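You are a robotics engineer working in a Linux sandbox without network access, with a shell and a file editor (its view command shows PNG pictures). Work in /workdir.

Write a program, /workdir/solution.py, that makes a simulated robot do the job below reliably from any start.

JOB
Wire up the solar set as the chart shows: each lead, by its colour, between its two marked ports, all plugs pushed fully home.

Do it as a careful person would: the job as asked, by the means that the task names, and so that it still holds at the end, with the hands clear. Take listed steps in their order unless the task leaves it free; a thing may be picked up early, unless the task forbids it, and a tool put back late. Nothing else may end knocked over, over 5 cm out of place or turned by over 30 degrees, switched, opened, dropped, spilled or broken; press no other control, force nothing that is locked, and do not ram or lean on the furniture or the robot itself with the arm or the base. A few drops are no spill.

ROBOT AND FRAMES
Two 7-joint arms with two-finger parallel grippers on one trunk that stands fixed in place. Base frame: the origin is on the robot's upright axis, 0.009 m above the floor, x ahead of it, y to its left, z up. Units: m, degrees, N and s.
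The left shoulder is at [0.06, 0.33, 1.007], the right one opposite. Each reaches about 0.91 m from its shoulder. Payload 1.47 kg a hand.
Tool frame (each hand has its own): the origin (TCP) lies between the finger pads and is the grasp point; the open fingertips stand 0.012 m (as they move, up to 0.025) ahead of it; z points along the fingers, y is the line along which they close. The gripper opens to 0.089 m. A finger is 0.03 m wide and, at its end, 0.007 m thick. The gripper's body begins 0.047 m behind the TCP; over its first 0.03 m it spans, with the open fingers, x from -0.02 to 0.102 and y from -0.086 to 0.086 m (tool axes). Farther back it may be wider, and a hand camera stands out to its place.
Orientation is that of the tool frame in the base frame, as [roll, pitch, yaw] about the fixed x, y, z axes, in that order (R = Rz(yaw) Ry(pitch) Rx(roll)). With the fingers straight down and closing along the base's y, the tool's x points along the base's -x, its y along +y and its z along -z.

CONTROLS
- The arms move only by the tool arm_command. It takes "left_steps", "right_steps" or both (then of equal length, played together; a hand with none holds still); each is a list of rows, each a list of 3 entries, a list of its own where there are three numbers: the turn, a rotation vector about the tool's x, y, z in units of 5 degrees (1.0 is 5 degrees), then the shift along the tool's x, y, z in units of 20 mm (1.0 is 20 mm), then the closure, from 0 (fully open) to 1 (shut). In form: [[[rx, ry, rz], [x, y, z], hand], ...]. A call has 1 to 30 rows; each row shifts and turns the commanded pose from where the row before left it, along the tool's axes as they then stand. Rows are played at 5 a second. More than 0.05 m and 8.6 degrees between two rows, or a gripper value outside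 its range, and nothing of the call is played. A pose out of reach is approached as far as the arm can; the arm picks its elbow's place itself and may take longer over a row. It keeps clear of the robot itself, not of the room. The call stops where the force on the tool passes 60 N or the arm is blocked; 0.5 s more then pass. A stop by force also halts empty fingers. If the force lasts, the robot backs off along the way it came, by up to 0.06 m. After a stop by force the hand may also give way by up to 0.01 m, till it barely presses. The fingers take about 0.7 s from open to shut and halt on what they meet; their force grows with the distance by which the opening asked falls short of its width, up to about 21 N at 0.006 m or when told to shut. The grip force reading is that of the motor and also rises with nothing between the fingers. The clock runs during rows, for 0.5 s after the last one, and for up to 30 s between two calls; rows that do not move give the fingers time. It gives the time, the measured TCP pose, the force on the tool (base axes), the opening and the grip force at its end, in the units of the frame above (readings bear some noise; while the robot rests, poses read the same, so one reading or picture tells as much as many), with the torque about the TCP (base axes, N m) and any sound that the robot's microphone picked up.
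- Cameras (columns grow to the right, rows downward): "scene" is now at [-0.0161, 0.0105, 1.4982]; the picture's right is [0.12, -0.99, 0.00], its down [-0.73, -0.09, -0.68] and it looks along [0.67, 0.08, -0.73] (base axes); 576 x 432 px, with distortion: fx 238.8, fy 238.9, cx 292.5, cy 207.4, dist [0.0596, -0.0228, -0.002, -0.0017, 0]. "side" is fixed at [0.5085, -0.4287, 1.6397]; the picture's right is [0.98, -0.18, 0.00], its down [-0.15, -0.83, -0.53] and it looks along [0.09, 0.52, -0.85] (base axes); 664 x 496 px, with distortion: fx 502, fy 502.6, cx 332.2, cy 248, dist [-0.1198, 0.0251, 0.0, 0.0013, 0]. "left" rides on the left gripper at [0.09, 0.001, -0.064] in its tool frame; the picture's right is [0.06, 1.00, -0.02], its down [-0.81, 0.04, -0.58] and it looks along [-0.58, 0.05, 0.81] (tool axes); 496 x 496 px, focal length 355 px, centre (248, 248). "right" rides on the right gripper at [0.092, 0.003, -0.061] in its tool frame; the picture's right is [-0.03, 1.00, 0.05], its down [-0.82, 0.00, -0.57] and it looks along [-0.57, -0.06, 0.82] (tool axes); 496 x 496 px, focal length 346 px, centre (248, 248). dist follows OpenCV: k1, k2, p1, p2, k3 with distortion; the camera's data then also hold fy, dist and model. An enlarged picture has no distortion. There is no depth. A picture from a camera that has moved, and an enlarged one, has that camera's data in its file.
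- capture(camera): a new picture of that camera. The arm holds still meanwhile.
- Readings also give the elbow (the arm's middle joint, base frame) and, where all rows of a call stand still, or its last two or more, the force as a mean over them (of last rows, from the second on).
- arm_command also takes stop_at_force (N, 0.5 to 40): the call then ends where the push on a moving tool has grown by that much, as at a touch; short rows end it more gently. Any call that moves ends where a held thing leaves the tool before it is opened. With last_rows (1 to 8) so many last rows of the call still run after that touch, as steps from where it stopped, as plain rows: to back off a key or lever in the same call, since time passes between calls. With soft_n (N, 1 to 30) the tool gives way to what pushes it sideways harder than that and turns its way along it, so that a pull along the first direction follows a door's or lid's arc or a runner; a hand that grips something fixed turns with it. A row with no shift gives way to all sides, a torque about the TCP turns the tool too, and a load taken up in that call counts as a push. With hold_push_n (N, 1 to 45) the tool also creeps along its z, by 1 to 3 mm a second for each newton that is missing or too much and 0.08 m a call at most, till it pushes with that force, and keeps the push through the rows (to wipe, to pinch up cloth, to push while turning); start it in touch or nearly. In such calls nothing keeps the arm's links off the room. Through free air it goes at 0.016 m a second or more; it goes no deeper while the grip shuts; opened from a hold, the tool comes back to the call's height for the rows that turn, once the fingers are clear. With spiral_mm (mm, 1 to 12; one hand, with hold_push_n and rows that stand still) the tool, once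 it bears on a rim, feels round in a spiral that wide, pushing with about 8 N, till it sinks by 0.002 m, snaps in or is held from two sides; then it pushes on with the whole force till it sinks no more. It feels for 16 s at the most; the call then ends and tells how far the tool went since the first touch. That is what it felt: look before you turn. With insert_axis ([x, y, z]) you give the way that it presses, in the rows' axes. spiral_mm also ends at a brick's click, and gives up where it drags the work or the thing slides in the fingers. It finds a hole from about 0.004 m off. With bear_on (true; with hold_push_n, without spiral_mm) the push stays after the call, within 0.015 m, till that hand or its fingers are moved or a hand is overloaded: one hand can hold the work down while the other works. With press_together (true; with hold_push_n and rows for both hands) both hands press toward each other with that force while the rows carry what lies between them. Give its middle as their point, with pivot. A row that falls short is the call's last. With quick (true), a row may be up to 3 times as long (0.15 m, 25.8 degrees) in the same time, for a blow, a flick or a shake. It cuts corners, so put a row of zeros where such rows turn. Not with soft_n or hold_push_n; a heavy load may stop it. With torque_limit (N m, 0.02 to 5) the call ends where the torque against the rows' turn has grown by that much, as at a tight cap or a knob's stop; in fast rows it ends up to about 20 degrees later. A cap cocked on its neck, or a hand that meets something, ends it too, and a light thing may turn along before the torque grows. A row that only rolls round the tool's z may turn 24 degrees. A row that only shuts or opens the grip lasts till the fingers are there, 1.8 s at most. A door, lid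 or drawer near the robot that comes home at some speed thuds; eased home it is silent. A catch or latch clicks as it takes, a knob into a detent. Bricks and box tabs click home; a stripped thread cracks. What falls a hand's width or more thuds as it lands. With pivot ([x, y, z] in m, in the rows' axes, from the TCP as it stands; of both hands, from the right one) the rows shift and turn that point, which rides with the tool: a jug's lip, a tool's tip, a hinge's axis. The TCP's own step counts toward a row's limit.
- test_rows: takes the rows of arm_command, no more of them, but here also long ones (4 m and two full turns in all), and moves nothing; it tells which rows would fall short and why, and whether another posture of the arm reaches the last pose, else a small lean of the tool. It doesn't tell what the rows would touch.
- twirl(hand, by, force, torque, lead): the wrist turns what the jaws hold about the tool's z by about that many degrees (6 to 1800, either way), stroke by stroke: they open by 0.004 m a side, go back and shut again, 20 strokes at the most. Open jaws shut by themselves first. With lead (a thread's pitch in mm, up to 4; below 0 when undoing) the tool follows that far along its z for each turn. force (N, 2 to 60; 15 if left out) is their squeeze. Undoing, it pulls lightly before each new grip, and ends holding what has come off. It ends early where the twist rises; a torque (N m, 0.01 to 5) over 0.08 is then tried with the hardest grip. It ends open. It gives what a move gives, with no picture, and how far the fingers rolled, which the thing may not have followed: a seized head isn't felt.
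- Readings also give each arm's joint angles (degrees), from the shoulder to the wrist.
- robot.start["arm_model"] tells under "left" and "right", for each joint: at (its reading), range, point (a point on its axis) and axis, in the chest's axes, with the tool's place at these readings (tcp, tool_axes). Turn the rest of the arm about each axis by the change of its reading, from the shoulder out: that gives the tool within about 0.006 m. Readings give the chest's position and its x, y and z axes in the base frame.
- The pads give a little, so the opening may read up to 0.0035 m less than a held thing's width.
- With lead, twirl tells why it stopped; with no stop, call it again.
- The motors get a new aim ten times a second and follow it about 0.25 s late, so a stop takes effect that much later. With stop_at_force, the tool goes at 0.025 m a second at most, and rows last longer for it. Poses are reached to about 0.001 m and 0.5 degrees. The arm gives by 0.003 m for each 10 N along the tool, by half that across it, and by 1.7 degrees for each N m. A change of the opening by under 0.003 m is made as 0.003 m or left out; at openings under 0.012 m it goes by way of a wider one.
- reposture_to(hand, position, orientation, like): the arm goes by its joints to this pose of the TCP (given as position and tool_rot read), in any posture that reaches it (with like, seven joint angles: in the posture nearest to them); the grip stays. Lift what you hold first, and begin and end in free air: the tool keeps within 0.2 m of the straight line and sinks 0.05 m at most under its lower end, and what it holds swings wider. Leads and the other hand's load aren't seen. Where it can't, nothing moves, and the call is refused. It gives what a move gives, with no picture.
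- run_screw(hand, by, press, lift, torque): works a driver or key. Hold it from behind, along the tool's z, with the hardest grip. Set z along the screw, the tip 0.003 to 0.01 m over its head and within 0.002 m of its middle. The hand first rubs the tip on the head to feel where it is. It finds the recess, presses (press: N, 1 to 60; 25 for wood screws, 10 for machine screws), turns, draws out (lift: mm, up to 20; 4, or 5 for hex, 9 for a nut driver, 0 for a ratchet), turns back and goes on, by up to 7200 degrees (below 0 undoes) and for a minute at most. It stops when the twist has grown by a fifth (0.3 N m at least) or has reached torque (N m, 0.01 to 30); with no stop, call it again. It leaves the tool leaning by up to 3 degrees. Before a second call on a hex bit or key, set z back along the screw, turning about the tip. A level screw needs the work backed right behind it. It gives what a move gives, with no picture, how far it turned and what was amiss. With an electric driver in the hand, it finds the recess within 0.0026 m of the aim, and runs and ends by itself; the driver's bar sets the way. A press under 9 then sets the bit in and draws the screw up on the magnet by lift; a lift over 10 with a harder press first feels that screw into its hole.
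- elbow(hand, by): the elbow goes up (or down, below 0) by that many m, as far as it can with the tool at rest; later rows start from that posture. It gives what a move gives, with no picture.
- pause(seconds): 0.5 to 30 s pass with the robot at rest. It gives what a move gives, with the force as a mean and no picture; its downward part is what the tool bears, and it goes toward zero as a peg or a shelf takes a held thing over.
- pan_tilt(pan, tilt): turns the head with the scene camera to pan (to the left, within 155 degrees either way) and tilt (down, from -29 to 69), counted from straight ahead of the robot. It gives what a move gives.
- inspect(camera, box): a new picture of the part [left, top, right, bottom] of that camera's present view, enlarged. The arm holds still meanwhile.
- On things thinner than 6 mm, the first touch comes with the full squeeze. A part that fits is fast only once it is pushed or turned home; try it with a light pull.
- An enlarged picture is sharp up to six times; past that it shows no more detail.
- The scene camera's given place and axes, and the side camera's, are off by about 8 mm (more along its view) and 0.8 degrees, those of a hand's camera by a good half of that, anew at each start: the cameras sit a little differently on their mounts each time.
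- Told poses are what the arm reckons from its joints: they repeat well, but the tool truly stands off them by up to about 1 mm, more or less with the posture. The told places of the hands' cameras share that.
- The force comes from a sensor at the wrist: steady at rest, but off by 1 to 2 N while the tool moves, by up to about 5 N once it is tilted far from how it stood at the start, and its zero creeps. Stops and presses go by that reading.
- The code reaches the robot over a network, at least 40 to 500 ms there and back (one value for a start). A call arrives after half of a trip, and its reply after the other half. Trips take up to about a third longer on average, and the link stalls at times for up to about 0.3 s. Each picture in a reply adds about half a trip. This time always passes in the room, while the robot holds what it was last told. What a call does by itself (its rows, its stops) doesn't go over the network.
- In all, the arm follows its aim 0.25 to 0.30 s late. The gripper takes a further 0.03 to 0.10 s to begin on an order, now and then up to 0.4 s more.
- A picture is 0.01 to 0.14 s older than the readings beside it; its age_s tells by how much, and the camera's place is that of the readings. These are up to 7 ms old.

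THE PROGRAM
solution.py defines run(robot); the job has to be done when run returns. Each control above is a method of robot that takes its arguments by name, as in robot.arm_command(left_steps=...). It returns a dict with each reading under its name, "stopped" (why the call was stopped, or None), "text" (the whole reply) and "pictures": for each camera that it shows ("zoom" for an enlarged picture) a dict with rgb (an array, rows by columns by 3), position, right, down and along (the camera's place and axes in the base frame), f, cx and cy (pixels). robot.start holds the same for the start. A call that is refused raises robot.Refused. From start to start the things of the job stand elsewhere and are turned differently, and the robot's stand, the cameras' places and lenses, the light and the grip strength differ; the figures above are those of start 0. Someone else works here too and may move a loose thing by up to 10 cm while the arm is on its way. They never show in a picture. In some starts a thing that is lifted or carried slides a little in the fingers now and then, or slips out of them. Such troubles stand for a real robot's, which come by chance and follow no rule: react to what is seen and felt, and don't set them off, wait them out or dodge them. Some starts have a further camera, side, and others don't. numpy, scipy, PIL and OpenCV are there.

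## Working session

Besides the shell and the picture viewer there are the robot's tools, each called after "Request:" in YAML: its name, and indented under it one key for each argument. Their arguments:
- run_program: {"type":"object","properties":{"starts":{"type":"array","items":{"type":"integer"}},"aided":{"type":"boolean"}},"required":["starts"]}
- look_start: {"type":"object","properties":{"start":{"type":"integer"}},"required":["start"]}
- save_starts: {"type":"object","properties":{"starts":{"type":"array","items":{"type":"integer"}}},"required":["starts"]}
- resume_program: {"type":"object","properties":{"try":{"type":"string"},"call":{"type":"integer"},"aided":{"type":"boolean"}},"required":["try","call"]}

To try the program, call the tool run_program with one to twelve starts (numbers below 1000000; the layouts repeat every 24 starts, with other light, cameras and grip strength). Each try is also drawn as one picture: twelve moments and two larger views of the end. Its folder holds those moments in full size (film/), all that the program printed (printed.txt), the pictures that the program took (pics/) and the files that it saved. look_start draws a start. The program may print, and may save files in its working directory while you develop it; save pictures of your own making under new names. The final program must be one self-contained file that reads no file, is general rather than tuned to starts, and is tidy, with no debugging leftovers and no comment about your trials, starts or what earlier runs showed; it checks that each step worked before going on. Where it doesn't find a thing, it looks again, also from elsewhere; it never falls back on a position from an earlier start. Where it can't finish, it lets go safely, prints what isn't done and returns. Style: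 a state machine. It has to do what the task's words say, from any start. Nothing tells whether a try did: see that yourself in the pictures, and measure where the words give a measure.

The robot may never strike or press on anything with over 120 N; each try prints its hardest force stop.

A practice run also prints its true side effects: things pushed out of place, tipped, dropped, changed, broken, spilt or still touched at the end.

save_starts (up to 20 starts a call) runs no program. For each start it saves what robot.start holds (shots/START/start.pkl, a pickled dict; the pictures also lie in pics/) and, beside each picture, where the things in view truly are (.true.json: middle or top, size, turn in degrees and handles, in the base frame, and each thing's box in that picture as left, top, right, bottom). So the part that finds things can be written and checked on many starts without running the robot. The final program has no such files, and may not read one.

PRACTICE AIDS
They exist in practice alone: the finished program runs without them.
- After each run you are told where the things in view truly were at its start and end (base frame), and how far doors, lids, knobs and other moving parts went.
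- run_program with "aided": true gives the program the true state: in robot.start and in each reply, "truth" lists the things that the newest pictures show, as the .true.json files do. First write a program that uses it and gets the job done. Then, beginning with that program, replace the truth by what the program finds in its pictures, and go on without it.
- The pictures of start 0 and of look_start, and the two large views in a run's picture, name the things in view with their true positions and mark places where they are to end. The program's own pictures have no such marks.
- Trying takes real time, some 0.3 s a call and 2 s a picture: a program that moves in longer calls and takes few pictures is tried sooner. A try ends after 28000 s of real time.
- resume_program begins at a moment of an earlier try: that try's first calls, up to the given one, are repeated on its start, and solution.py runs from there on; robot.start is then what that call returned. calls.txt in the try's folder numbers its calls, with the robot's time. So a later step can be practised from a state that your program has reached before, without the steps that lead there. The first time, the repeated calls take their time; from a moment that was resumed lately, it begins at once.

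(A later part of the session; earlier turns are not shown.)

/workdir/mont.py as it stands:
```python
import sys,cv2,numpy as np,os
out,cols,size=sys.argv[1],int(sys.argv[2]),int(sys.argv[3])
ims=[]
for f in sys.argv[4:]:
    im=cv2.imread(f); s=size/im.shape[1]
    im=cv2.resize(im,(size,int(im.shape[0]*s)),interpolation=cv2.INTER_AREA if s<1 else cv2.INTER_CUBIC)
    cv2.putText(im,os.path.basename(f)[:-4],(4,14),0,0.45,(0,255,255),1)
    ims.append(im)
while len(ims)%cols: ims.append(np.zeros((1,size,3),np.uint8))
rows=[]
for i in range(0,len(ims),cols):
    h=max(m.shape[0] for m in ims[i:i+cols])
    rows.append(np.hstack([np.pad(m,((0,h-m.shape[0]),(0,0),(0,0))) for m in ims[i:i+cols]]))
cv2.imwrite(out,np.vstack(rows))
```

```bash
cd /workdir && cat src/30* src/32*
```

```text
# ---------------------------------------------------------------- finding the devices

WORK_HEIGHT = 0.78      # first guess for aiming the cameras; every real height is measured


def colour_blobs(view, hues):
    """Middles, at working height, of the solid patches of a range of hues."""
    smooth = cv2.GaussianBlur(view.rgb.astype(np.float32), (0, 0), 1.0)
    bright = smooth[smooth.sum(-1) > np.percentile(smooth.sum(-1), 70)]
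    hue, saturation = hue_and_saturation(smooth, np.median(bright, 0))
    mask = opened((hue > hues[0]) & (hue < hues[1]) & (saturation > hues[2]) & (smooth.max(-1) > 25), 2)
    _, _, stats, middles = cv2.connectedComponentsWithStats(mask.astype(np.uint8))
    blobs = []
    for stat, middle in zip(stats[1:], middles[1:]):
        if view.ray(middle)[1][2] < -0.3:
            point = view.on_plane(middle, UP * (WORK_HEIGHT + 0.015))
            area = stat[cv2.CC_STAT_AREA] * ((point - view.origin) @ view.axes[:, 2] / view.focal[0]) ** 2
            if 0.0008 < area < 0.03:
                blobs.append((point, area))
    return blobs


def guess_rows(view):
    """Likely (middle, heading) of the row of devices, from the controller, radio and lantern."""
    blues, yellows, greens = (colour_blobs(view, hues) for hues in
                              ((185, 265, 0.45), (20, 72, 0.5), (100, 185, 0.3)))
    guesses = []
    for partners, others, gap, other_gap in ((yellows, greens, 0.375, 0.475), (greens, yellows, 0.475, 0.375)):
        for (blue, blue_area), (partner, area) in itertools.product(blues, partners):
            heading = heading_of(blue - partner) - 90
            middle = blue - leftward(heading) * 0.21 - ahead(heading) * 0.02
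            third = blue - leftward(heading) * other_gap
            misfit = (abs(level_distance(blue, partner) - gap) / 0.03
                      + min([level_distance(other, third) / 0.03 for other, _ in others] + [3])
                      + abs(np.log(blue_area / 0.012)) + abs(np.log(area / 0.006)))
            if misfit < 8 and abs(wrap(heading - heading_of(middle))) < 50:
                guesses.append((misfit, at_height(middle, WORK_HEIGHT), heading))
    return [guess[1:] for guess in sorted(guesses, key=lambda guess: guess[0])][:2]


# Half width and half height of each kind of opening.
OPENINGS = {'round': (3.0 * MM, 3.0 * MM), 'usb_a': (6.4 * MM, 2.6 * MM), 'usb_c': (4.6 * MM, 1.6 * MM)}
# Device, marking and kind of every port of the set.
PORTS = [('SOLAR PANEL', 'OUT', 'round'), ('CHARGE CONTROLLER', 'SOLAR', 'round'),
         ('CHARGE CONTROLLER', 'BATTERY', 'round'), ('HOUSE BATTERY', 'CHARGE', 'round'),
         ('HOUSE BATTERY', 'FAN', 'round'), ('HOUSE BATTERY', 'LAMP', 'round'),
         ('HOUSE BATTERY', 'USB', 'usb_a'), ('WEATHER RADIO', 'POWER', 'usb_c'),
         ('CAMP LANTERN', 'POWER', 'round'), ('CABIN FAN', 'POWER', 'round')]
COLOURS = ('yellow', 'red', 'blue', 'green', 'black')
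HAND_CAMERA_DOUBT = np.array([4 * MM, 4 * MM, 7 * MM, 0.008, 0.008, 0.008])


@dataclass(eq=False)
class Port:
    device: str
    label: str
    kind: str
    point: np.ndarray
    colour: str = ''
    filled: bool = False                         # a plug is in it
    snapped: bool = False                        # it has been heard to snap
    home: bool = False                           # and has been seen to be fully in
    attempts: int = 0
    missed_by: list = field(default_factory=list)  # the arm, for each time that a plug did not find it
    springy: bool = False                        # its plug has sprung out of fingers that eased their grip
    plug_length: float = 0.0                     # of the body of the plug that is in it
    plugged_by: Arm = None
    sighting: tuple = ()                         # view and pixel in which the head saw it
    as_seen_by: dict = field(default_factory=dict)  # its place as each arm has measured it

    def __str__(self):
        return f'{self.device} {self.label}'


def word_pattern(ink):
    """A word's ink, cropped to its bounds and brought to one size, as a unit vector."""
    rows, cols = np.nonzero(ink > 0.45 * ink.max())
    if len(rows) < 12:
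        return np.zeros(96 * 16)
    crop = ink[rows.min():rows.max() + 1, cols.min():cols.max() + 1].astype(np.float32)
    pattern = cv2.GaussianBlur(cv2.resize(crop, (96, 16), interpolation=cv2.INTER_AREA), (0, 0), 1.6, sigmaY=1.0)
    pattern -= pattern.mean()
    return pattern.ravel() / (np.linalg.norm(pattern) + 1e-9)


def likeness(ink, word):
    """How well some ink, from 0 to 1, reads as a word."""
    page = Image.new('L', (700, 70))
    ImageDraw.Draw(page).text((8, 8), word, 255, ImageFont.load_default(44), stroke_width=1)
    return float(word_pattern(ink) @ word_pattern(np.asarray(page)))


def opening_outline(kind, margin, count=16):
    """Points (right, down) on the outline of an opening, widened by a margin."""
    angles = np.arange(count) * 2 * np.pi / count
    outline = np.stack([np.cos(angles), np.sin(angles)], 1)
    if kind != 'round':
        outline /= np.abs(outline).max(1, keepdims=True)
    return outline * (np.array(OPENINGS[kind]) + margin)


def opening_score(image, step, kind):
    """High where a dark opening of this kind has a lighter rim and a plain face around it."""
    light = cv2.GaussianBlur(np.log(image.mean(-1) + 12), (0, 0), 0.25 * MM / step)

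    def on_outline(layer, margin):
        return np.array([cv2.warpAffine(layer, np.float32([[1, 0, -x], [0, 1, -y]]), layer.shape[::-1],
                                        borderMode=cv2.BORDER_REPLICATE)
                         for x, y in opening_outline(kind, margin) / step])

    inside = np.maximum(np.sort(on_outline(light, -1.1 * MM), 0)[-4], light)
    rim = np.maximum(np.maximum(on_outline(light, 0.1 * MM), on_outline(light, 0.45 * MM)), on_outline(light, 0.8 * MM))
    face = on_outline(light, 3.0 * MM)
    return np.sort(rim, 0)[2] - inside - 2 * face.std(0)


def find_openings(views, middle, heading, height):
    """Likely openings in the upright plane of the faces, as (score, point, kind)."""
    sheet = Sheet(middle, -leftward(heading), -UP, 1.0, height, 0.6 * MM)
    image, seen = sheet.draw(views)
    scores = np.array([opening_score(image, sheet.step, kind) * seen for kind in OPENINGS])
    return [(value, sheet.point(col, row), list(OPENINGS)[scores[:, row, col].argmax()])
            for value, col, row in peaks(scores.max(0), 25, 0.03, 30)]


def line_of_openings(openings, eye, height):
    """Middle and heading of the level line at this height that holds most of the openings."""
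    points = np.array([eye + (p - eye) * (height - eye[2]) / (p[2] - eye[2]) for _, p, _ in openings])
    best = np.zeros(len(points), bool)
    for a, b in itertools.combinations(points, 2):
        if level_distance(a, b) > 0.2:
            near = np.abs((points - a) @ np.cross(unit(b - a), UP)) < 4 * MM
            best = near if near.sum() > best.sum() else best
    if best.sum() < 6:
        raise Setback('no row of ports in view')
    return fit_row(points[best])


def fit_row(points):
    """Middle of a row of ports, and the heading in which plugs go into them."""
    points = np.array(points)
    middle = points.mean(0)
    along = np.append(np.linalg.svd((points - middle)[:, :2])[2][0], 0.0)
    inward = np.cross(along, UP)
    spread = (points - middle) @ along
    return middle + along * (spread.min() + spread.max()) / 2, heading_of(inward * np.sign(inward @ middle))


def face_likeness(colour, device):
    """How well the colour of a face, against that of the whole row, suits a device."""
    red, green, blue = np.log(colour)
    if device == 'CAMP LANTERN':
        return float(np.clip((green - red) / 0.4, 0, 1))
    if device == 'WEATHER RADIO':
        return float(red - blue > 0.5)
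    if device == 'CHARGE CONTROLLER':
        return float(blue - red > 0.5)
    neutral = np.ptp([red, green, blue]) < 0.5
    return float(neutral and (green > 0.05) == (device == 'CABIN FAN'))


def marking_over(views, point, heading):
    """The ink of the marking over an opening, and the colour of the face there."""
    marking = Sheet(point + UP * 19.5 * MM, -leftward(heading), -UP, 46 * MM, 15 * MM, 0.4 * MM).draw(views)[0]
    light = marking.mean(-1)
    ink = max((cv2.morphologyEx(light, way, disc(5)) for way in (cv2.MORPH_TOPHAT, cv2.MORPH_BLACKHAT)),
              key=lambda layer: np.sum(layer * np.abs(light - np.median(light))))
    return ink, np.median(marking, (0, 1))


def name_ports(views, middle, heading):
    """All ports of the set, told apart by their markings, their shape and their device's colour."""
    middle, heading = line_of_openings(find_openings(views, middle, heading, 0.24), views[0].origin, middle[2])
    openings = find_openings(views, middle, heading, 0.03)
    if len(openings) < len(PORTS):
        raise Setback('not all ports are in view')
    right = -leftward(heading)
    usual = np.median(Sheet(middle - UP * 0.08, right, -UP, 0.7, 0.06, 4 * MM).draw(views)[0], (0, 1))
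    fits = np.zeros((len(openings), len(PORTS)))
    for i, (value, point, kind) in enumerate(openings):
        ink, face = marking_over(views, point, heading)
        for j, (device, label, wanted) in enumerate(PORTS):
            fits[i, j] = (likeness(ink, label) + 0.3 * (kind == wanted) + min(value, 0.15)
                          + 0.3 * face_likeness((face + 5) / (usual + 5), device))
    ports = []
    for j, i in zip(*linear_sum_assignment(fits.T, maximize=True)):
        DBG.log('port', PORTS[j], openings[i][0], (openings[i][1] - middle) @ right, (openings[i][1] - middle)[2], fits[i, j], np.sort(fits[i])[-2])  # DBG
        if fits[i, j] < 0.85:
            raise Setback(f'the port {PORTS[j][1]} was not made out')
        point = openings[i][1]
        view = min(views, key=lambda v: np.abs(v.project(point) / v.size - 0.5).max())
        ports.append(Port(*PORTS[j], point, sighting=(view, view.project(point))))
    return ports


def sight_port(view, port, guess, heading, doubt):
    """The pixel of the port's middle in a close view, sought within `doubt` of a guess, or None."""
    right = -leftward(heading)
    sheet = Sheet(guess, right, -UP, 2 * doubt + 24 * MM, 3 * doubt + 16 * MM, 0.3 * MM)
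    image, seen = sheet.draw([view])
    light = cv2.GaussianBlur(np.log(image.mean(-1) + 12), (0, 0), 1.5)
    detail = np.abs(light - cv2.GaussianBlur(light, (0, 0), 4))
    around = np.vstack([opening_outline(port.kind, margin * MM, 32) for margin in range(3, 9)]) @ [right, -UP]
    found = []
    for value, col, row in peaks(opening_score(image, sheet.step, port.kind) * seen, 41, 0.08, 6):
        point = sheet.point(col, row)
        clutter = sheet.read(detail, point + around).mean()   # tells a letter O from an opening
        DBG.cands.append((port.label, value, clutter, *((point - guess) @ np.array([right, UP]).T)))  # DBG
        if clutter < 0.015 + 0.02 * value:
            marked = likeness(marking_over([view], point, heading)[0], port.label) - 0.5 if doubt > 0.015 else 0
            found.append((min(value, 0.5) + 2 * marked - 5 * clutter, point))
    value, point = max(found, key=lambda item: item[0], default=(0, None))
    if value < 0.05:
        return None
    close = Sheet(point, right, -UP, *(2 * np.array(OPENINGS[port.kind]) + 6 * MM), 0.08 * MM)
    image, seen = close.draw([view])
    if not seen.all():
        return None
    slopes = np.gradient(cv2.GaussianBlur(image.mean(-1), (0, 0), 2))
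    symmetry = -sum(fftconvolve(slope, slope) for slope in slopes)
    row, col = np.unravel_index(symmetry.argmax(), symmetry.shape)
    return view.project(close.point(col / 2, row / 2))


def sight_miss(view, pixel, point, fix):
    """By how many metres a camera with this fix sees the point beside the pixel."""
    view.correct(fix)
    return (view.project(point) - pixel) / view.focal * np.linalg.norm(point - view.origin)


def adjust_camera(sightings):
    """The fix of a hand's camera and the ports' places that best explain all (port, view, pixel)."""
    ports = list(dict.fromkeys(port for port, _, _ in sightings))
    guesses = np.array([port.point for port in ports])

    def misfit(values):
        shifts = values[6:].reshape(-1, 3)
        misses = [sight_miss(view, pixel, (guesses + shifts)[ports.index(port)], values[:6]) / (0.2 * MM)
                  for port, view, pixel in sightings]
        return np.concatenate([*misses, values[:6] / HAND_CAMERA_DOUBT, shifts.ravel() / 0.05])

    rough = least_squares(misfit, np.zeros(6 + guesses.size), x_scale=MM, max_nfev=8)
    fit = least_squares(misfit, rough.x, x_scale=MM, loss='soft_l1', f_scale=2, max_nfev=20)
    misses = np.linalg.norm(misfit(fit.x)[:2 * len(sightings)].reshape(-1, 2), axis=1) * 0.2 * MM
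    return fit.x[:6], dict(zip(ports, guesses + fit.x[6:].reshape(-1, 3))), misses


# ---------------------------------------------------------------- reading the chart

def chart_boxes(view):
    """Corners (clockwise from top left) of the chart's framed boxes, in rows of two."""
    light = cv2.resize(view.rgb.mean(-1).astype(np.float32), None, fx=2, fy=2, interpolation=cv2.INTER_CUBIC)
    light = cv2.GaussianBlur(light, (0, 0), 1.0)
    paper = cv2.blur(cv2.morphologyEx(light, cv2.MORPH_CLOSE, disc(7)), (9, 9))
    for share in (0.85, 0.9, 0.8, 0.93):
        boxes = []
        count, labels, stats, _ = cv2.connectedComponentsWithStats(np.uint8(light > share * paper), connectivity=4)
        for label in range(1, count):
            if 0.003 < stats[label, cv2.CC_STAT_AREA] / light.size < 0.05:
                points = np.argwhere(labels == label)[:, ::-1].astype(np.float32)
                hull = cv2.convexHull(points)
                corners = points[[np.argmax(points @ way) for way in ((-1, -1), (1, -1), (1, 1), (-1, 1))]]
                width, height = np.linalg.norm(corners[[1, 3]] - corners[0], axis=1)
                if cv2.contourArea(corners) > 0.88 * cv2.contourArea(hull) and 2 * height < width < 5 * height:
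                    boxes.append(corners / 2 - 0.25)
        if len(boxes) == 2 * len(COLOURS):
            boxes.sort(key=lambda box: box[:, 0].mean())
            return list(zip(*(sorted(column, key=lambda box: box[:, 1].mean())
                              for column in (boxes[:len(COLOURS)], boxes[len(COLOURS):]))))
    raise Setback('the chart was not made out')


def chart_ink(view, corners):
    """The ink inside four corners of the chart, redrawn upright."""
    warp = cv2.getPerspectiveTransform(np.float32(corners), np.float32([[0, 0], [239, 0], [239, 79], [0, 79]]))
    light = cv2.warpPerspective(view.rgb.max(-1).astype(np.float32), warp, (240, 80), flags=cv2.INTER_CUBIC)
    return np.clip(1 - light / np.percentile(light, 75), 0, 1)


def read_chart(view, ports):
    """Gives each port the colour of the lead that the chart shows for it."""
    port_fits, colour_fits = [], []
    for left, right in chart_boxes(view):
        for box in (left, right):
            ink = chart_ink(view, box)[4:-2, 3:-3]
            split = 24 + int(np.argmin(ink[24:40].sum(1)))
            port_fits.append([likeness(ink[:split], port.device) + likeness(ink[split:], port.label) for port in ports])
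        lift = (left[1] - left[2]) * 0.1
        ink = chart_ink(view, np.array([left[1], right[0], right[3], left[2]]) + lift)[:, 36:-36]
        split = 38 + int(np.argmin(ink[38:56].sum(1)))
        colour_fits.append([likeness(ink[:split], colour.upper()) for colour in COLOURS])
    port_fits, colour_fits = np.array(port_fits), np.array(colour_fits)
    boxes, named = linear_sum_assignment(port_fits, maximize=True)
    rows, colours = linear_sum_assignment(colour_fits, maximize=True)
    DBG.log('chart', named, colours, (port_fits[boxes, named]).round(2), (port_fits[boxes, named] - np.sort(port_fits, 1)[:, -2]).round(2), colour_fits[rows, colours].round(2), np.sort(colour_fits, 1)[:, -2].round(2))  # DBG
    if port_fits[boxes, named].min() < 0.6 or colour_fits[rows, colours].min() < 0.4:
        raise Setback('the chart was not legible')
    for box, index in zip(boxes, named):
        ports[index].colour = COLOURS[colours[box // 2]]
```

```bash
cd /workdir && cat src/50*
```

```text
# ---------------------------------------------------------------- the bench and its survey

TILT = 45.0                 # of the fingers, when a plug is held for plugging in
PORT_RISE = 39 * MM         # of the ports over the table, until the table has been touched
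DEVICE_HEIGHTS = {'SOLAR PANEL': 0.08, 'CHARGE CONTROLLER': 0.11, 'HOUSE BATTERY': 0.115,
                  'WEATHER RADIO': 0.19, 'CAMP LANTERN': 0.19, 'CABIN FAN': 0.19}

# Heading against the row, tilt, roll, distance, and the port's place in the picture.
CALIBRATION_LOOKS = [(0, 45, 0, 0.22, -24, -26), (-35, 45, 0, 0.20, -24, -26), (-30, 62, 15, 0.22, 20, -24),
                     (0, 62, 0, 0.25, 0, 2), (0, 62, 0, 0.22, 0, -27), (30, 62, -15, 0.22, -20, -24),
                     (35, 45, 0, 0.20, 24, -26), (0, 45, 0, 0.22, 24, -26), (0, 36, 0, 0.24, 0, -29)]
PORT_LOOKS = [(0, 45, 0, 0.20, 24, -27), (0, 45, 0, 0.20, -24, -27), (0, 55, 0, 0.21, 0, -27),
              (20, 55, 0, 0.24, -20, -24), (-20, 55, 0, 0.24, 20, -24)]


class Bench:
    """The robot at the table: knows the ports, and moves the arms about in the free air."""

    def __init__(self, robot):
        self.robot = robot
        self.head = Camera(robot, 'scene')
        self.gaze = list(robot.start['head pan, tilt'])
        self.arms = [Arm(robot, 'left'), Arm(robot, 'right')]
        self.sightings = {arm: [] for arm in self.arms}
        self.ports = []
        self.middle = self.head.whole.on_plane(self.head.whole.centre, UP * WORK_HEIGHT)
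        self.heading = heading_of(self.middle)
        self.table = WORK_HEIGHT - PORT_RISE
        self.table_edges = None     # right, left and front
        self.obstacles = None       # boxes that the hands keep clear of
        self.touches = []           # heights at which the fingers have met the table

    def spot(self, left, out, up=0.0):
        """The point that far left of the row's middle, out from the faces and over the table."""
        return at_height(self.middle + leftward(self.heading) * left - ahead(self.heading) * out, self.table + up)

    def left_of(self, points):
        return (points - self.middle) @ leftward(self.heading)

    def out_of(self, points):
        return (self.middle - points) @ ahead(self.heading)

    def in_row_measures(self, points):
        return np.stack([self.left_of(points), self.out_of(points), points[..., 2] - self.table], -1)

    def boxes(self):
        """Lowest and highest (left, out, up) of each device and of each plug that is in its port."""
        boxes = []
        for device, height in DEVICE_HEIGHTS.items():
            lefts, outs, _ = self.in_row_measures(np.array([p.point for p in self.ports if p.device == device])).T
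            boxes.append([(lefts.min() - 0.036, -0.1, 0), (lefts.max() + 0.036, outs.mean(), height)])
            if device == 'SOLAR PANEL':
                boxes.append([(lefts.min() - 0.085, -0.15, 0), (lefts.max() + 0.085, -0.03, 0.21)])
        for port in self.ports:
            if port.filled:
                boxes.append(self.in_row_measures(port.point) + [(-0.008, 0, -0.006), (0.008, 0.034, 0.006)])
        return np.array(boxes)

    def gap_to_devices(self, points):
        """The gap between some points and the devices, their plugs and the chart behind them."""
        points = self.in_row_measures(points)[:, None]
        low, high = self.obstacles.transpose(1, 0, 2)
        beyond = np.maximum(low - points, points - high)
        gaps = np.linalg.norm(np.maximum(beyond, 0), axis=-1) + np.minimum(beyond.max(-1), 0)
        return float(min(gaps.min(), points[..., 1].min() + 0.14))

    def clearance(self, position, axes, opening):
        return self.gap_to_devices(position + hand_outline(opening) @ axes.T)

    def wrist_passes(self, arm, poses):
        DBG.wrist(self.gap_to_devices(np.array([arm.wrist_at(*pose) for pose in poses])), arm)  # DBG
        wrists = np.array([arm.wrist_at(*pose) for pose in poses])
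        return min(self.gap_to_devices(wrists), wrists[:, 2].min() - self.table - 0.02) > 0.045

    def table_margin(self, points):
        """How far points lie inside the table's edges."""
        right, left, front = self.table_edges
        lefts = self.left_of(points)
        return np.minimum(np.minimum(lefts - right, left - lefts), front - self.out_of(points))

    def top_view(self, views, middle, width, depth, step, sought=None):
        sheet = Sheet(middle, -leftward(self.heading), -ahead(self.heading), width, depth, step)
        eye, blind = views[0].origin, np.zeros(sheet.shape, np.uint8)
        for low, high in self.obstacles[self.obstacles[:, 1, 2] > middle[2] - self.table + 0.02]:
            high[2] = min(high[2], eye[2] - self.table - 0.02)
            corners = np.array([self.spot(*corner) for corner in itertools.product(*zip(low, high + MM))])
            shadow = eye + (corners - eye) * (middle[2] - eye[2]) / (corners[:, 2:] - eye[2])
            cv2.fillConvexPoly(blind, cv2.convexHull(np.int32(sheet.cell(shadow))), 1)
        return TopView(sheet, views, (blind == 0) & (self.table_margin(sheet.points) > 0), sought)

    def survey(self):
        """The whole table in front of the devices, as the head sees it with the arms out of the way."""
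        for arm in self.arms:
            self.park(arm)
        self.head.capture()
        views = [self.head.enlarge_about(self.spot(left, 0.1), 0.17) for left in (0.39, 0.13, -0.13, -0.39)]
        self.table_edges = self.table_edges or self.find_table_edges(views)
        return self.top_view(views, self.spot(0, 0.09, 5 * MM), 1.1, 0.28, MM)

    def survey_by_hand(self, left):
        """One stretch of the table, as a hand's camera sees it from above."""
        middle = self.spot(left, 0.08)
        arm = min(self.arms, key=lambda arm: level_distance(arm.kinematics.shoulder, middle))
        self.hover(arm, middle, tool_axes(self.heading, 15), 0.42)
        views = [arm.camera.enlarge_about(self.spot(left + side, 0.08), 0.14) for side in (0.13, -0.13)]
        return self.top_view(views, self.spot(0, 0.09, 5 * MM), 1.1, 0.28, MM)

    def find_table_edges(self, views):
        """Where the table's even shade ends to the right, to the left and in front."""
        sheet = Sheet(self.spot(0, 0.16), leftward(self.heading), -ahead(self.heading), 1.16, 0.28, 2 * MM)
        grey = sheet.draw(views)[0].mean(-1)
        light = np.log(cv2.medianBlur(np.uint8(grey), 15) + 5.0)
        lefts, outs = self.left_of(sheet.points[0]), self.out_of(sheet.points[:, 0])
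        along_row, outward = np.median(light[outs < 0.15], 0), np.median(light[:, np.abs(lefts) < 0.35], 1)
        far_side = np.median(grey[outs < 0.06], 0)
        along_row -= far_side < 0.6 * ndimage.median_filter(far_side, 21)      # a dark slit before the next table

        def edge(profile, places, beyond, unseen):
            steps = places[(np.abs(np.gradient(profile)) > 0.035) & (places > beyond)]
            return min(steps, default=unseen) - 4 * MM

        half = edge(along_row, np.abs(lefts), 0.41, lefts.max()) - 0.01     # the row stands about in the middle
        edges = -edge(along_row, -lefts, 0.41, half), edge(along_row, lefts, 0.41, half)
        DBG.log('edges', *edges, edge(outward, outs, 0.12, outs.max()))  # DBG
        return *edges, edge(outward, outs, 0.12, outs.max())

    def hover(self, arm, point, axes, least_height):
        """Brings a hand's camera straight over a point, with the hand as nearly in these axes as it can be."""
        spot = point + ahead(self.heading) * min(self.out_of(point) - 0.03, 0)
        toward = heading_of(point - arm.kinematics.shoulder)
        others = [tool_axes(toward + turn, tilt) for turn in (0, 45, -45, 90, -90) for tilt in (52, 22)]
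        for choice in [axes] + sorted(others, key=lambda other: np.linalg.norm(turn_between(axes, other))):
            for height in least_height + np.arange(4) * 0.04:
                stand = at_height(spot, self.table + height) - choice @ arm.camera.mount_origin
                if self.clearance(stand, choice, FULL_OPENING) > 0.012:
                    break
            if arm.kinematics.comfort(stand, choice) > 0 and self.fly(arm, stand, choice):
                return
        raise Setback(f'the {arm.name} hand cannot get over the lead')

    def look_down(self, arm, colour, point, axes, height=0.23):
        """A close view from above of the lead that is thought to be at a point."""
        self.hover(arm, point, axes, height)
        view = arm.camera.enlarge_about(point, 0.07)
        return self.top_view([view], point + UP * MM, 0.12, 0.12, 0.35 * MM, colour)

    def parking_poses(self, arm, targets):
        """High poses for an idle arm; first those that leave the head's view of the targets free."""
        eye = self.head.whole.origin
        sights = np.array([unit(target - eye) for target in targets])
        poses = []
        for swing in (20, 10, 35, 0, 50):
            position = at_height(arm.kinematics.shoulder + ahead(arm.side * swing) * 0.41, 1.27)
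            axes = tool_axes(arm.side * swing, 30)
            angles = arm.kinematics.elbow_up_angles(position, axes)
            if angles is not None:
                joints = np.vstack([arm.kinematics.forward(np.radians(angles))[2][[0, 2, 5, 6]], position])
                links = np.vstack([np.linspace(a, b, 5)[1:] for a, b in zip(joints, joints[1:])]) - eye
                gap = np.sqrt(np.min(np.sum(links ** 2, 1)[:, None] - (links @ sights.T) ** 2))
                poses.append((min(gap, 0.11), position, axes))
        return [pose[1:] for pose in sorted(poses, key=lambda pose: -pose[0])]

    def rise(self, arm):
        """Takes the hand up and away from the devices."""
        if arm.aim[2] < self.table + 0.24:
            back = ahead(self.heading) * np.clip(0.09 - self.out_of(arm.aim), 0, 0.06)
            low = at_height(arm.aim - back / 3, max(arm.aim[2], self.table + 0.09))
            arm.follow([(low, arm.aim_axes), (at_height(arm.aim - back, self.table + 0.25), arm.aim_axes)], 0.015)

    def park(self, arm, targets=None):
        if arm.parked and targets is None:
            return
        self.rise(arm)
        usual = [self.spot(left, out) for left in (-0.47, 0, 0.52) for out in (0, 0.2)]
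        poses = self.parking_poses(arm, targets or usual)
        if not any(arm.reposture(*pose) for pose in poses):
            arm.follow([(at_height(arm.aim, max(arm.aim[2], 1.1)), arm.aim_axes), poses[0]])
            arm.reposture(*poses[0])
        arm.parked = targets is None

    def way_to(self, arm, position, axes, opening):
        """Poses that lead an empty hand to a pose, high enough to pass the devices."""
        for lift in (None, 0.12, 0.16, 0.2, 0.26):
            way = [(position, axes)]
            if lift:
                height = max(arm.aim[2], position[2], self.table + lift)
                way = [(at_height(arm.aim, height), arm.aim_axes), (at_height(position, height), axes)] + way
            gaps = [self.clearance(*pose, opening) for pose in arm.rows(way, 0.02, 10)[1]]
            if min(gaps) >= min(0.015, gaps[0], gaps[-1]):
                break
        return way

    def fly(self, arm, position, axes, opening=FULL_OPENING, onward=()):
        """Takes an empty hand to a pose over the table, in a posture that also reaches the onward poses."""
        if arm.kinematics.spare_reach(position, axes) < 3 * MM:
            return False
        for other in self.arms:
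            if other is not arm:
                self.park(other)
        if abs(arm.width - opening) > 2 * MM:
            arm.set_opening(opening)
        parked = arm.aim[2] > self.table + 0.4
        for posture_at in ([] if parked else [None]) + [(position, axes), *onward[-1:]]:
            if posture_at:
                self.rise(arm)
                above = posture_at[0] - ahead(self.heading) * max(0.06 - self.out_of(posture_at[0]), 0)
                arm.reposture(at_height(above, max(above[2], self.table + 0.29)), posture_at[1])
            way = self.way_to(arm, position, axes, opening)
            poses = way + list(onward)
            if (self.wrist_passes(arm, poses) and arm.can_follow(poses) and arm.follow(way)
                    and self.wrist_passes(arm, poses[len(way) - 1:])):
                return bool(np.linalg.norm(arm.position - position) < 6 * MM)
        return False

    def turn_head(self, pan, tilt):
        self.robot.pan_tilt(pan=float(pan), tilt=float(tilt))

    def find_ports(self):
        for pan, tilt, sight in ((0, 0, None), (0, 5, -0.4), (0, -5, 0.4), (30, 0, None), (-30, 0, None)):
            if pan or tilt:
                self.turn_head(self.gaze[0] + pan, self.gaze[1] + tilt)
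            for arm in self.arms:
                self.park(arm, sight and [self.spot(sight, 0)])
            for middle, heading in guess_rows(self.head.capture()) + [(self.middle, self.heading)]:
                views = [self.head.enlarge_about(middle + leftward(heading) * left, 0.16)
                         for left in (0.36, 0.12, -0.12, -0.36)]
                try:
                    self.ports = name_ports(views, middle, heading)
                except Setback as setback:  # DBG
                    DBG.log(setback)  # DBG
                    continue  # DBG
                except Setback:
                    continue
                self.middle, self.heading = fit_row([port.point for port in self.ports])
                self.obstacles = self.boxes()
                return
        raise Setback('the ports were not found')

    def read_chart(self):
        for radius, up in ((0.3, 0.26), (0.25, 0.26), (0.36, 0.3), (0.28, 0.2)):
            for arm in self.arms:
                if radius != 0.3 or arm.side * self.heading > 20:
                    self.park(arm, [self.spot(left, -0.33, 0.4) for left in (-0.25, -0.1, 0.1, 0.25)])
            self.head.capture()
            try:
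                return read_chart(self.head.enlarge_about(self.spot(0, -0.25, up), radius), self.ports)
            except Setback as setback:  # DBG
                DBG.log(setback)  # DBG
            except Setback:
                continue
        raise Setback('the chart could not be read')

    def look_at_port(self, arm, port, look, doubt):
        """Adds a sighting of the port by this hand's camera; tells whether that worked."""
        turn, tilt, roll, distance, right, down = look
        guess = port.as_seen_by.get(arm, port.point)
        toward = np.clip(wrap(heading_of(guess - arm.kinematics.shoulder) - self.heading), -45, 45)
        for give in (0, 0.3, 0.6):
            axes = tool_axes(self.heading + turn + give * (toward - turn), tilt, roll)
            stand = arm.camera.stand_for(guess, axes, distance + give * 0.1, right, down)
            if arm.kinematics.spare_reach(stand, axes) > 0.015:
                break
        if not self.fly(arm, stand, axes):
            return False
        view = arm.camera.enlarge_about(guess, 1.3 * doubt + 0.012)
        pixel = sight_port(view, port, guess, self.heading, doubt)
        if pixel is None and doubt > 0.007: DBG.log('not sighted', port, look)  # DBG
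        if pixel is not None:
            self.sightings[arm].append((port, view, pixel))
        return pixel is not None

    def shows_empty(self, arm, port):
        """Whether the opening of a port that this hand has measured can be seen, with no plug in it."""
        for look in PORT_LOOKS[:2]:
            if self.look_at_port(arm, port, look, 0.006):
                _, view, pixel = self.sightings[arm].pop()
                if np.linalg.norm(sight_miss(view, pixel, port.as_seen_by[arm], arm.camera.fix)) < 2 * MM:
                    return True
        return False

    def calibrate(self, arm, port):
        """Finds how this hand's camera truly sits, from looks at one port out of many poses."""
        sightings = self.sightings[arm] = []
        arm.camera.fix = np.zeros(6)
        for look in ((0, 55, 0, 0.3, 14, -20), (0, 55, 0, 0.3, -14, -20), (20, 55, 0, 0.34, 0, -20),
                     (-20, 55, 0, 0.34, 0, -20)):
            if len(sightings) < 2:
                self.look_at_port(arm, port, look, 0.045)
        if len(sightings) < 2:
            raise Setback(f'the {arm.name} hand did not see the port {port}')
        port.as_seen_by[arm] = meeting_point([view.ray(pixel) for _, view, pixel in sightings])
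        if np.linalg.norm(port.as_seen_by[arm] - port.point) > 0.08:
            del port.as_seen_by[arm]
            raise Setback(f'the {arm.name} hand mistook the port {port}')
        self.update_row()
        for look in CALIBRATION_LOOKS:
            self.look_at_port(arm, port, look, 0.012)
        if len(sightings) < 6:
            raise Setback(f'the {arm.name} hand got too few looks at the port {port}')
        self.adjust(arm)

    def see_to_camera(self, arm, attempt):
        """Calibrates a hand's camera unless that is done; each attempt takes another port for it."""
        if len(self.sightings[arm]) < 6:
            by_reach = sorted((port for port in self.ports if not port.filled),
                              key=lambda port: abs(level_distance(port.point, arm.kinematics.shoulder) - 0.7))
            self.calibrate(arm, by_reach[attempt % len(by_reach[:3])])

    def measure(self, arm, port):
        """Measures a port with the hand that is to plug into it."""
        self.see_to_camera(arm, port.attempts)
        known = len(self.sightings[arm])
        for look in PORT_LOOKS:
            if self.looks_at(arm, port) < 2:
                self.look_at_port(arm, port, look, 0.014)
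        if len(self.sightings[arm]) > known:
            self.adjust(arm)
        if self.looks_at(arm, port) < 2:
            raise Setback(f'the port {port} could not be measured')

    def looks_at(self, arm, port):
        return sum(seen is port for seen, _, _ in self.sightings[arm])

    def adjust(self, arm):
        sightings = self.sightings[arm]
        fix, places, misses = adjust_camera(sightings)
        while misses.max() > 2 * MM:
            DBG.log('drop sighting', misses * 1000)  # DBG
            del sightings[misses.argmax()]
            fix, places, misses = adjust_camera(sightings)
        if len(sightings) < 6 or np.any(np.abs(fix) > 4 * HAND_CAMERA_DOUBT):
            sightings.clear()
            raise Setback(f'the looks of the {arm.name} hand do not agree')
        arm.camera.fix = fix
        for port, place in places.items():
            if self.looks_at(arm, port) >= 2:
                port.as_seen_by[arm] = place
        DBG.log('adjust', arm.name, (arm.camera.fix * 1000).round(1), 'miss %.2f %.2f' % (misses.mean() * 1000, misses.max() * 1000), port.label, place)  # DBG
        self.update_row()

    def update_row(self):
        """Brings the head's camera, and the ports that only it has seen, in line with the hands."""
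        measured = [port for port in self.ports if port.as_seen_by]
        for port in measured:
            port.point = np.mean(list(port.as_seen_by.values()), 0)
        likely_fix = np.array([8 * MM, 8 * MM, 14 * MM, 0.014, 0.014, 0.014])
        self.head.fix = least_squares(lambda fix: np.concatenate(
            [sight_miss(*port.sighting, port.point, fix) / MM for port in measured] + [fix / likely_fix]),
            np.zeros(6), x_scale=MM).x
        height = np.median([port.point[2] for port in measured])
        for port in self.ports:
            if not port.as_seen_by:
                view, pixel = port.sighting
                port.point = view.correct(self.head.fix).on_plane(pixel, UP * height)
        self.middle, self.heading = fit_row([port.point for port in self.ports])
        self.table = np.median(self.touches or [height - PORT_RISE])
        self.obstacles = self.boxes()
```

```bash
cd /workdir && grep -h "adjust\|drop sigh\|not sighted" runs/043_start74/log.txt | head -30; echo; grep -h "adjust\|drop sigh\|not sighted" runs/043_start81/log.txt | head -30; ls runs/043_start74 | head -30; ls runs/043_start74/pics | head -60 | tr '\n' ' '; cat at.py
```

```text
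[53] drop sighting [0.1415 0.5778 0.431  0.1091 0.3561 0.4713 0.8684 2.1042 0.0622 0.3244 0.8772]
[53] adjust right [ 1.2  1.   5.8  0.  -7.1 -2.5] miss 0.37 0.66 POWER [ 0.7826 -0.1177  0.7682]
[103] adjust left [-2.5  4.5 -9.   4.4  1.3 -3.1] miss 0.17 0.53 POWER [0.7357 0.0858 0.7731]
[112] adjust left [-2.5  4.5 -9.   4.4  1.3 -3.2] miss 0.15 0.53 OUT [0.6182 0.6177 0.7732]
[322] adjust left [-2.5  4.5 -9.   4.4  1.4 -3.4] miss 0.14 0.53 SOLAR [0.6478 0.4797 0.773 ]
[392] adjust left [-2.5  4.5 -9.   4.4  1.4 -3.3] miss 0.13 0.53 CHARGE [0.6824 0.3304 0.7732]
[459] adjust left [-2.5  4.5 -9.   4.4  1.3 -3.2] miss 0.13 0.53 USB [0.7155 0.1831 0.773 ]
[595] adjust left [-2.5  4.5 -9.   4.4  1.2 -3. ] miss 0.13 0.54 LAMP [0.7047 0.2323 0.7729]
[662] adjust left [-2.5  4.5 -9.   4.4  1.2 -3.1] miss 0.12 0.54 POWER [ 0.7586 -0.0114  0.7728]
[876] adjust left [-2.5  4.5 -9.   4.4  1.2 -3.1] miss 0.12 0.54 FAN [0.6935 0.2814 0.7734]
[1035] adjust left [-2.5  4.5 -9.   4.4  1.2 -3. ] miss 0.11 0.54 BATTERY [0.6604 0.4234 0.7728]

[56] drop sighting [0.1857 0.271  2.3177 0.2085 1.2658 0.5602 0.8991 3.4474 0.2061 0.5123 0.6713]
[56] adjust right [ 1.2  4.  -0.2 19.8  2.3  6.4] miss 0.64 1.96 POWER [ 0.7242 -0.1104  0.7688]
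[63] drop sighting [0.0348 0.0981 2.2447 0.4965 0.7011 0.6553 0.587  0.3067 0.752  0.5504 0.7194 0.6939]
[63] adjust right [ 0.9  4.6 -0.1 21.6  3.4  3. ] miss 0.48 0.85 POWER [ 0.7257 -0.3195  0.7705]
[110] adjust left [ 3.5  0.4  2.3 -8.1  4.2 -5.4] miss 0.13 0.34 FAN [0.7253 0.0869 0.7741]
[118] adjust left [ 3.5  0.4  2.3 -8.2  4.2 -5.3] miss 0.11 0.33 OUT [0.7244 0.4325 0.7743]
[268] adjust right [ 0.9  4.6 -0.1 21.5  3.3  3.5] miss 0.42 0.85 USB [ 0.725  -0.0082  0.767 ]
[308] adjust left [ 3.4  0.4  2.3 -8.1  4.5 -5.7] miss 0.13 0.39 BATTERY [0.7228 0.2344 0.7741]
[384] adjust left [ 3.4  0.4  2.3 -8.1  4.7 -5.9] miss 0.14 0.42 CHARGE [0.7247 0.1352 0.7745]
[476] adjust left [ 3.4  0.4  2.3 -8.1  4.6 -5.8] miss 0.12 0.42 SOLAR [0.7225 0.2905 0.7745]
[692] adjust left [ 3.4  0.4  2.3 -8.1  4.6 -5.8] miss 0.11 0.42 USB [ 0.7254 -0.0103  0.7742]
[699] adjust left [ 3.4  0.4  2.3 -8.1  4.6 -5.8] miss 0.11 0.41 POWER [ 0.7222 -0.1125  0.7755]
[1109] adjust right [ 0.9  4.6 -0.1 21.6  3.4  3. ] miss 0.39 0.85 POWER [ 0.7245 -0.2101  0.7666]
[1229] adjust left [ 3.4  0.4  2.3 -8.1  4.7 -5.9] miss 0.11 0.42 LAMP [0.7252 0.0383 0.7742]
[1430] drop sighting [0.4871 1.0063 1.722  0.2167 1.0299 0.2799 0.8716 3.6923 0.2019 0.85   1.6733]
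[1430] adjust right [ 3.3  5.1 -0.6 25.3 -5.2  3.1] miss 0.74 1.57 POWER [ 0.7266 -0.2104  0.7678]
[1611] adjust right [ 0.2  0.9 -7.6  6.7 13.1 -3.5] miss 0.63 1.27 POWER [ 0.7234 -0.321   0.7756]
[1618] adjust right [ 0.2  0.9 -7.6  6.4 12.9 -3. ] miss 0.56 1.29 POWER [ 0.7236 -0.2116  0.7737]
calls.txt
d001_survey.jpg
d002_near.jpg
d003_survey.jpg
d004_near.jpg
d005_survey.jpg
d006_near.jpg
d007_survey.jpg
d008_near.jpg
d009_near.jpg
d010_survey.jpg
d011_near.jpg
d012_near.jpg
d013_survey.jpg
d014_near.jpg
d015_near.jpg
d016_survey.jpg
d017_near.jpg
d018_near.jpg
d019_survey.jpg
d020_near.jpg
d021_near.jpg
d022_survey.jpg
d023_near.jpg
d024_near.jpg
d025_survey.jpg
d026_near.jpg
d027_near.jpg
d028_survey.jpg
d029_near.jpg
000_left.json 000_left.png 000_right.json 000_right.png 000_scene.json 000_scene.png 000_side.json 000_side.png 004_scene.json 004_scene.png 005_zoom.json 005_zoom.png 006_zoom.json 006_zoom.png 007_zoom.json 007_zoom.png 008_zoom.json 008_zoom.png 009_scene.json 009_scene.png 010_zoom.json 010_zoom.png 016_zoom.json 016_zoom.png 020_zoom.json 020_zoom.png 025_zoom.json 025_zoom.png 030_zoom.json 030_zoom.png 034_zoom.json 034_zoom.png 039_zoom.json 039_zoom.png 044_zoom.json 044_zoom.png 048_zoom.json 048_zoom.png 053_zoom.json 053_zoom.png 057_zoom.json 057_zoom.png 062_zoom.json 062_zoom.png 071_zoom.json 071_zoom.png 075_zoom.json 075_zoom.png 080_zoom.json 080_zoom.png 085_zoom.json 085_zoom.png 090_zoom.json 090_zoom.png 094_zoom.json 094_zoom.png 099_zoom.json 099_zoom.png 1003_zoom.json 1003_zoom.png # usage: python3 at.py RUN t0 t1 : the program's pictures between two times
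import sys,glob
r,a,b=sys.argv[1],float(sys.argv[2]),float(sys.argv[3])
T=[float(l.split()[1]) for l in open(f'/workdir/runs/{r}/calls.txt') if l.split()[3] in('inspect','capture')]
P=sorted((f for f in glob.glob(f'/workdir/runs/{r}/pics/*.png') if '/000_' not in f),key=lambda f:int(f.split('/')[-1].split('_')[0]))
assert len(T)==len(P),(len(T),len(P))
print(' '.join(p for t,p in zip(T,P) if a<=t<=b))
```

```bash
cd /workdir && for r in runs/043_start* runs/037_start*; do echo -n "$r: "; grep -h "adjust right" $r/log.txt | head -1 | sed 's/.*adjust//' | tr '\n' ' '; grep -h "adjust left" $r/log.txt | head -1 | sed 's/.*adjust//' ; done | cut -c1-230
```

```text
runs/043_start73:  right [ 0.   0.9  5.9 -0.4 -3.2 -0.6] miss 0.19 0.51 USB [ 0.7163 -0.122   0.7864]  left [-1.   2.7  1.  -3.7  5.4 -1.7] miss 0.20 0.34 BATTERY [0.7097 0.1239 0.7859]
runs/043_start74:  right [ 1.2  1.   5.8  0.  -7.1 -2.5] miss 0.37 0.66 POWER [ 0.7826 -0.1177  0.7682]  left [-2.5  4.5 -9.   4.4  1.3 -3.1] miss 0.17 0.53 POWER [0.7357 0.0858 0.7731]
runs/043_start77:  right [-0.9 -3.3  1.4 -2.6 -1.6 -7.9] miss 0.15 0.38 SOLAR [ 0.7642 -0.215   0.7696] runs/043_start79:  right [-1.4  3.5 -1.1 -7.9 -6.3  1.7] miss 0.30 0.85 POWER [ 0.7071 -0.2361  0.7845]  left [-0.1 -1.2  3.7 
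runs/043_start80:  right [-0.3 -1.3  0.8 -6.9 12.1 -1.4] miss 0.14 0.24 OUT [ 0.7721 -0.1897  0.7758] runs/043_start81:  right [ 1.2  4.  -0.2 19.8  2.3  6.4] miss 0.64 1.96 POWER [ 0.7242 -0.1104  0.7688]  left [ 3.5  0.4  2.3 -8
runs/043_start84:  right [-3.4 -3.2  4.  -0.4  2.4  7. ] miss 0.10 0.19 CHARGE [ 0.7082 -0.0912  0.7788]  left [-2.2  0.8  5.9  1.9 -0.9 -2.6] miss 0.18 0.38 OUT [0.7509 0.1983 0.7789]
runs/043_start87:  right [ 0.5  0.8  5.5 -2.8 -2.9  5.8] miss 0.22 0.39 POWER [ 0.7678 -0.1438  0.7701]  left [-2.   0.7  4.7 -7.7 -1.1  4.2] miss 0.20 0.48 POWER [0.7228 0.0615 0.7722]
runs/043_start88:  right [ 4.1  4.2  0.4 -3.  10.   0.9] miss 0.19 0.62 CHARGE [ 0.6964 -0.0219  0.7775]  left [2.1 2.1 0.  0.  3.7 7.9] miss 0.17 0.40 BATTERY [0.7053 0.0736 0.7764]
runs/043_start89:  right [-1.8  4.2  4.1  2.9 -5.   0.3] miss 0.21 0.36 POWER [ 0.7088 -0.1005  0.7838]  left [ 1.7 -1.2  0.2 -0.8  1.1  4.9] miss 0.18 0.26 FAN [0.7242 0.0995 0.7794]
runs/043_start90:  right [ 0.2  1.3 -1.3  9.2  5.7  6.7] miss 0.10 0.24 OUT [ 0.7634 -0.2162  0.7863] runs/043_start92:  right [ -0.6  -0.3 -10.3   5.6   3.4  -6.7] miss 0.11 0.22 POWER [ 0.7553 -0.2117  0.781 ]  left [ 0.2  3.4  
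runs/037_start54:  right [-3.5  0.6 -0.1  8.9 -9.6  0.4] miss 0.13 0.33 USB [ 0.7181 -0.0372  0.7811]  left [-4.8  1.5 -3.7 -1.  -4.7 -4.6] miss 0.18 0.36 FAN [0.7151 0.0635 0.7806]
runs/037_start62:  right [ 3.  -3.7 -4.  -2.9  3.7  7.9] miss 0.12 0.29 POWER [ 0.7469 -0.176   0.7769]  left [  0.9  -4.4   0.3   2.9 -13.4  -4.1] miss 0.26 0.52 POWER [0.7151 0.0309 0.7768]
runs/037_start67:  left [ 5.   3.3 16.3  1.5  2.7 -8. ] miss 0.16 0.32 POWER [0.7618 0.2137 0.7843]
runs/037_start68:  right [ 4.5  8.4  2.9 -1.6 -8.   3.7] miss 0.40 0.83 POWER [ 0.7568 -0.2124  0.7805]  left [ 0.5 -0.5  0.2 12.2  1.1 -3.4] miss 0.15 0.38 LAMP [0.7275 0.1476 0.7816]
runs/037_start69:  right [  1.8   4.1   0.5 -11.4  -0.9   0.1] miss 0.28 0.58 LAMP [ 0.7087 -0.0185  0.7799]  left [-0.4  2.4 -7.9  1.5 -5.6  3.3] miss 0.19 0.46 CHARGE [0.7146 0.079  0.7804]
runs/037_start70:  right [ 4.4  0.5 -2.3 -5.6  0.4 -7.4] miss 0.22 0.40 OUT [ 0.7868 -0.139   0.7727] runs/037_start71:  right [ 2.4 -3.6 -2.5 -2.1  6.7  5.1] miss 0.10 0.20 CHARGE [ 0.7042 -0.0458  0.7736]  left [-0.6 -1.2  1.8  
runs/037_start75:  right [ 0.8 -2.4 -2.8 -5.6  1.5 -2.9] miss 0.23 0.31 SOLAR [ 0.7559 -0.2197  0.7894]  left [-3.   2.8 -3.2  3.6  6.5  9.8] miss 0.30 0.78 FAN [ 0.6334 -0.3815  0.7907]
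```

```bash
cd /workdir && python3 mont.py /tmp/m.png 6 260 $(python3 at.py 043_start81 15 57) $(python3 at.py 043_start74 15 54) | tail -2; python3 at.py 043_start81 15 57; cat runs/043_start81/pics/016_zoom.json; cat runs/043_start81/pics/000_right.json
```

```text
/workdir/runs/043_start81/pics/016_zoom.png /workdir/runs/043_start81/pics/020_zoom.png /workdir/runs/043_start81/pics/025_zoom.png /workdir/runs/043_start81/pics/030_zoom.png /workdir/runs/043_start81/pics/034_zoom.png /workdir/runs/043_start81/pics/039_zoom.png /workdir/runs/043_start81/pics/044_zoom.png /workdir/runs/043_start81/pics/049_zoom.png /workdir/runs/043_start81/pics/053_zoom.png /workdir/runs/043_start81/pics/058_zoom.png /workdir/runs/043_start81/pics/062_zoom.png
{"position": [0.5234, -0.0382, 1.0029], "right": [-0.042, -0.9972, -0.062], "down": [-0.9323, 0.0614, -0.3565], "along": [0.3593, 0.0428, -0.9322], "f": 962.4, "cx": 11.3, "cy": 600.9, "age_s": 0.105}{"position": [0.2782, -0.142, 1.1391], "right": [0.0596, 0.9981, -0.0153], "down": [0.8266, -0.0408, 0.5612], "along": [0.5596, -0.0462, -0.8275], "f": 339.6, "cx": 248.0, "cy": 248.0, "age_s": 0.109}
```

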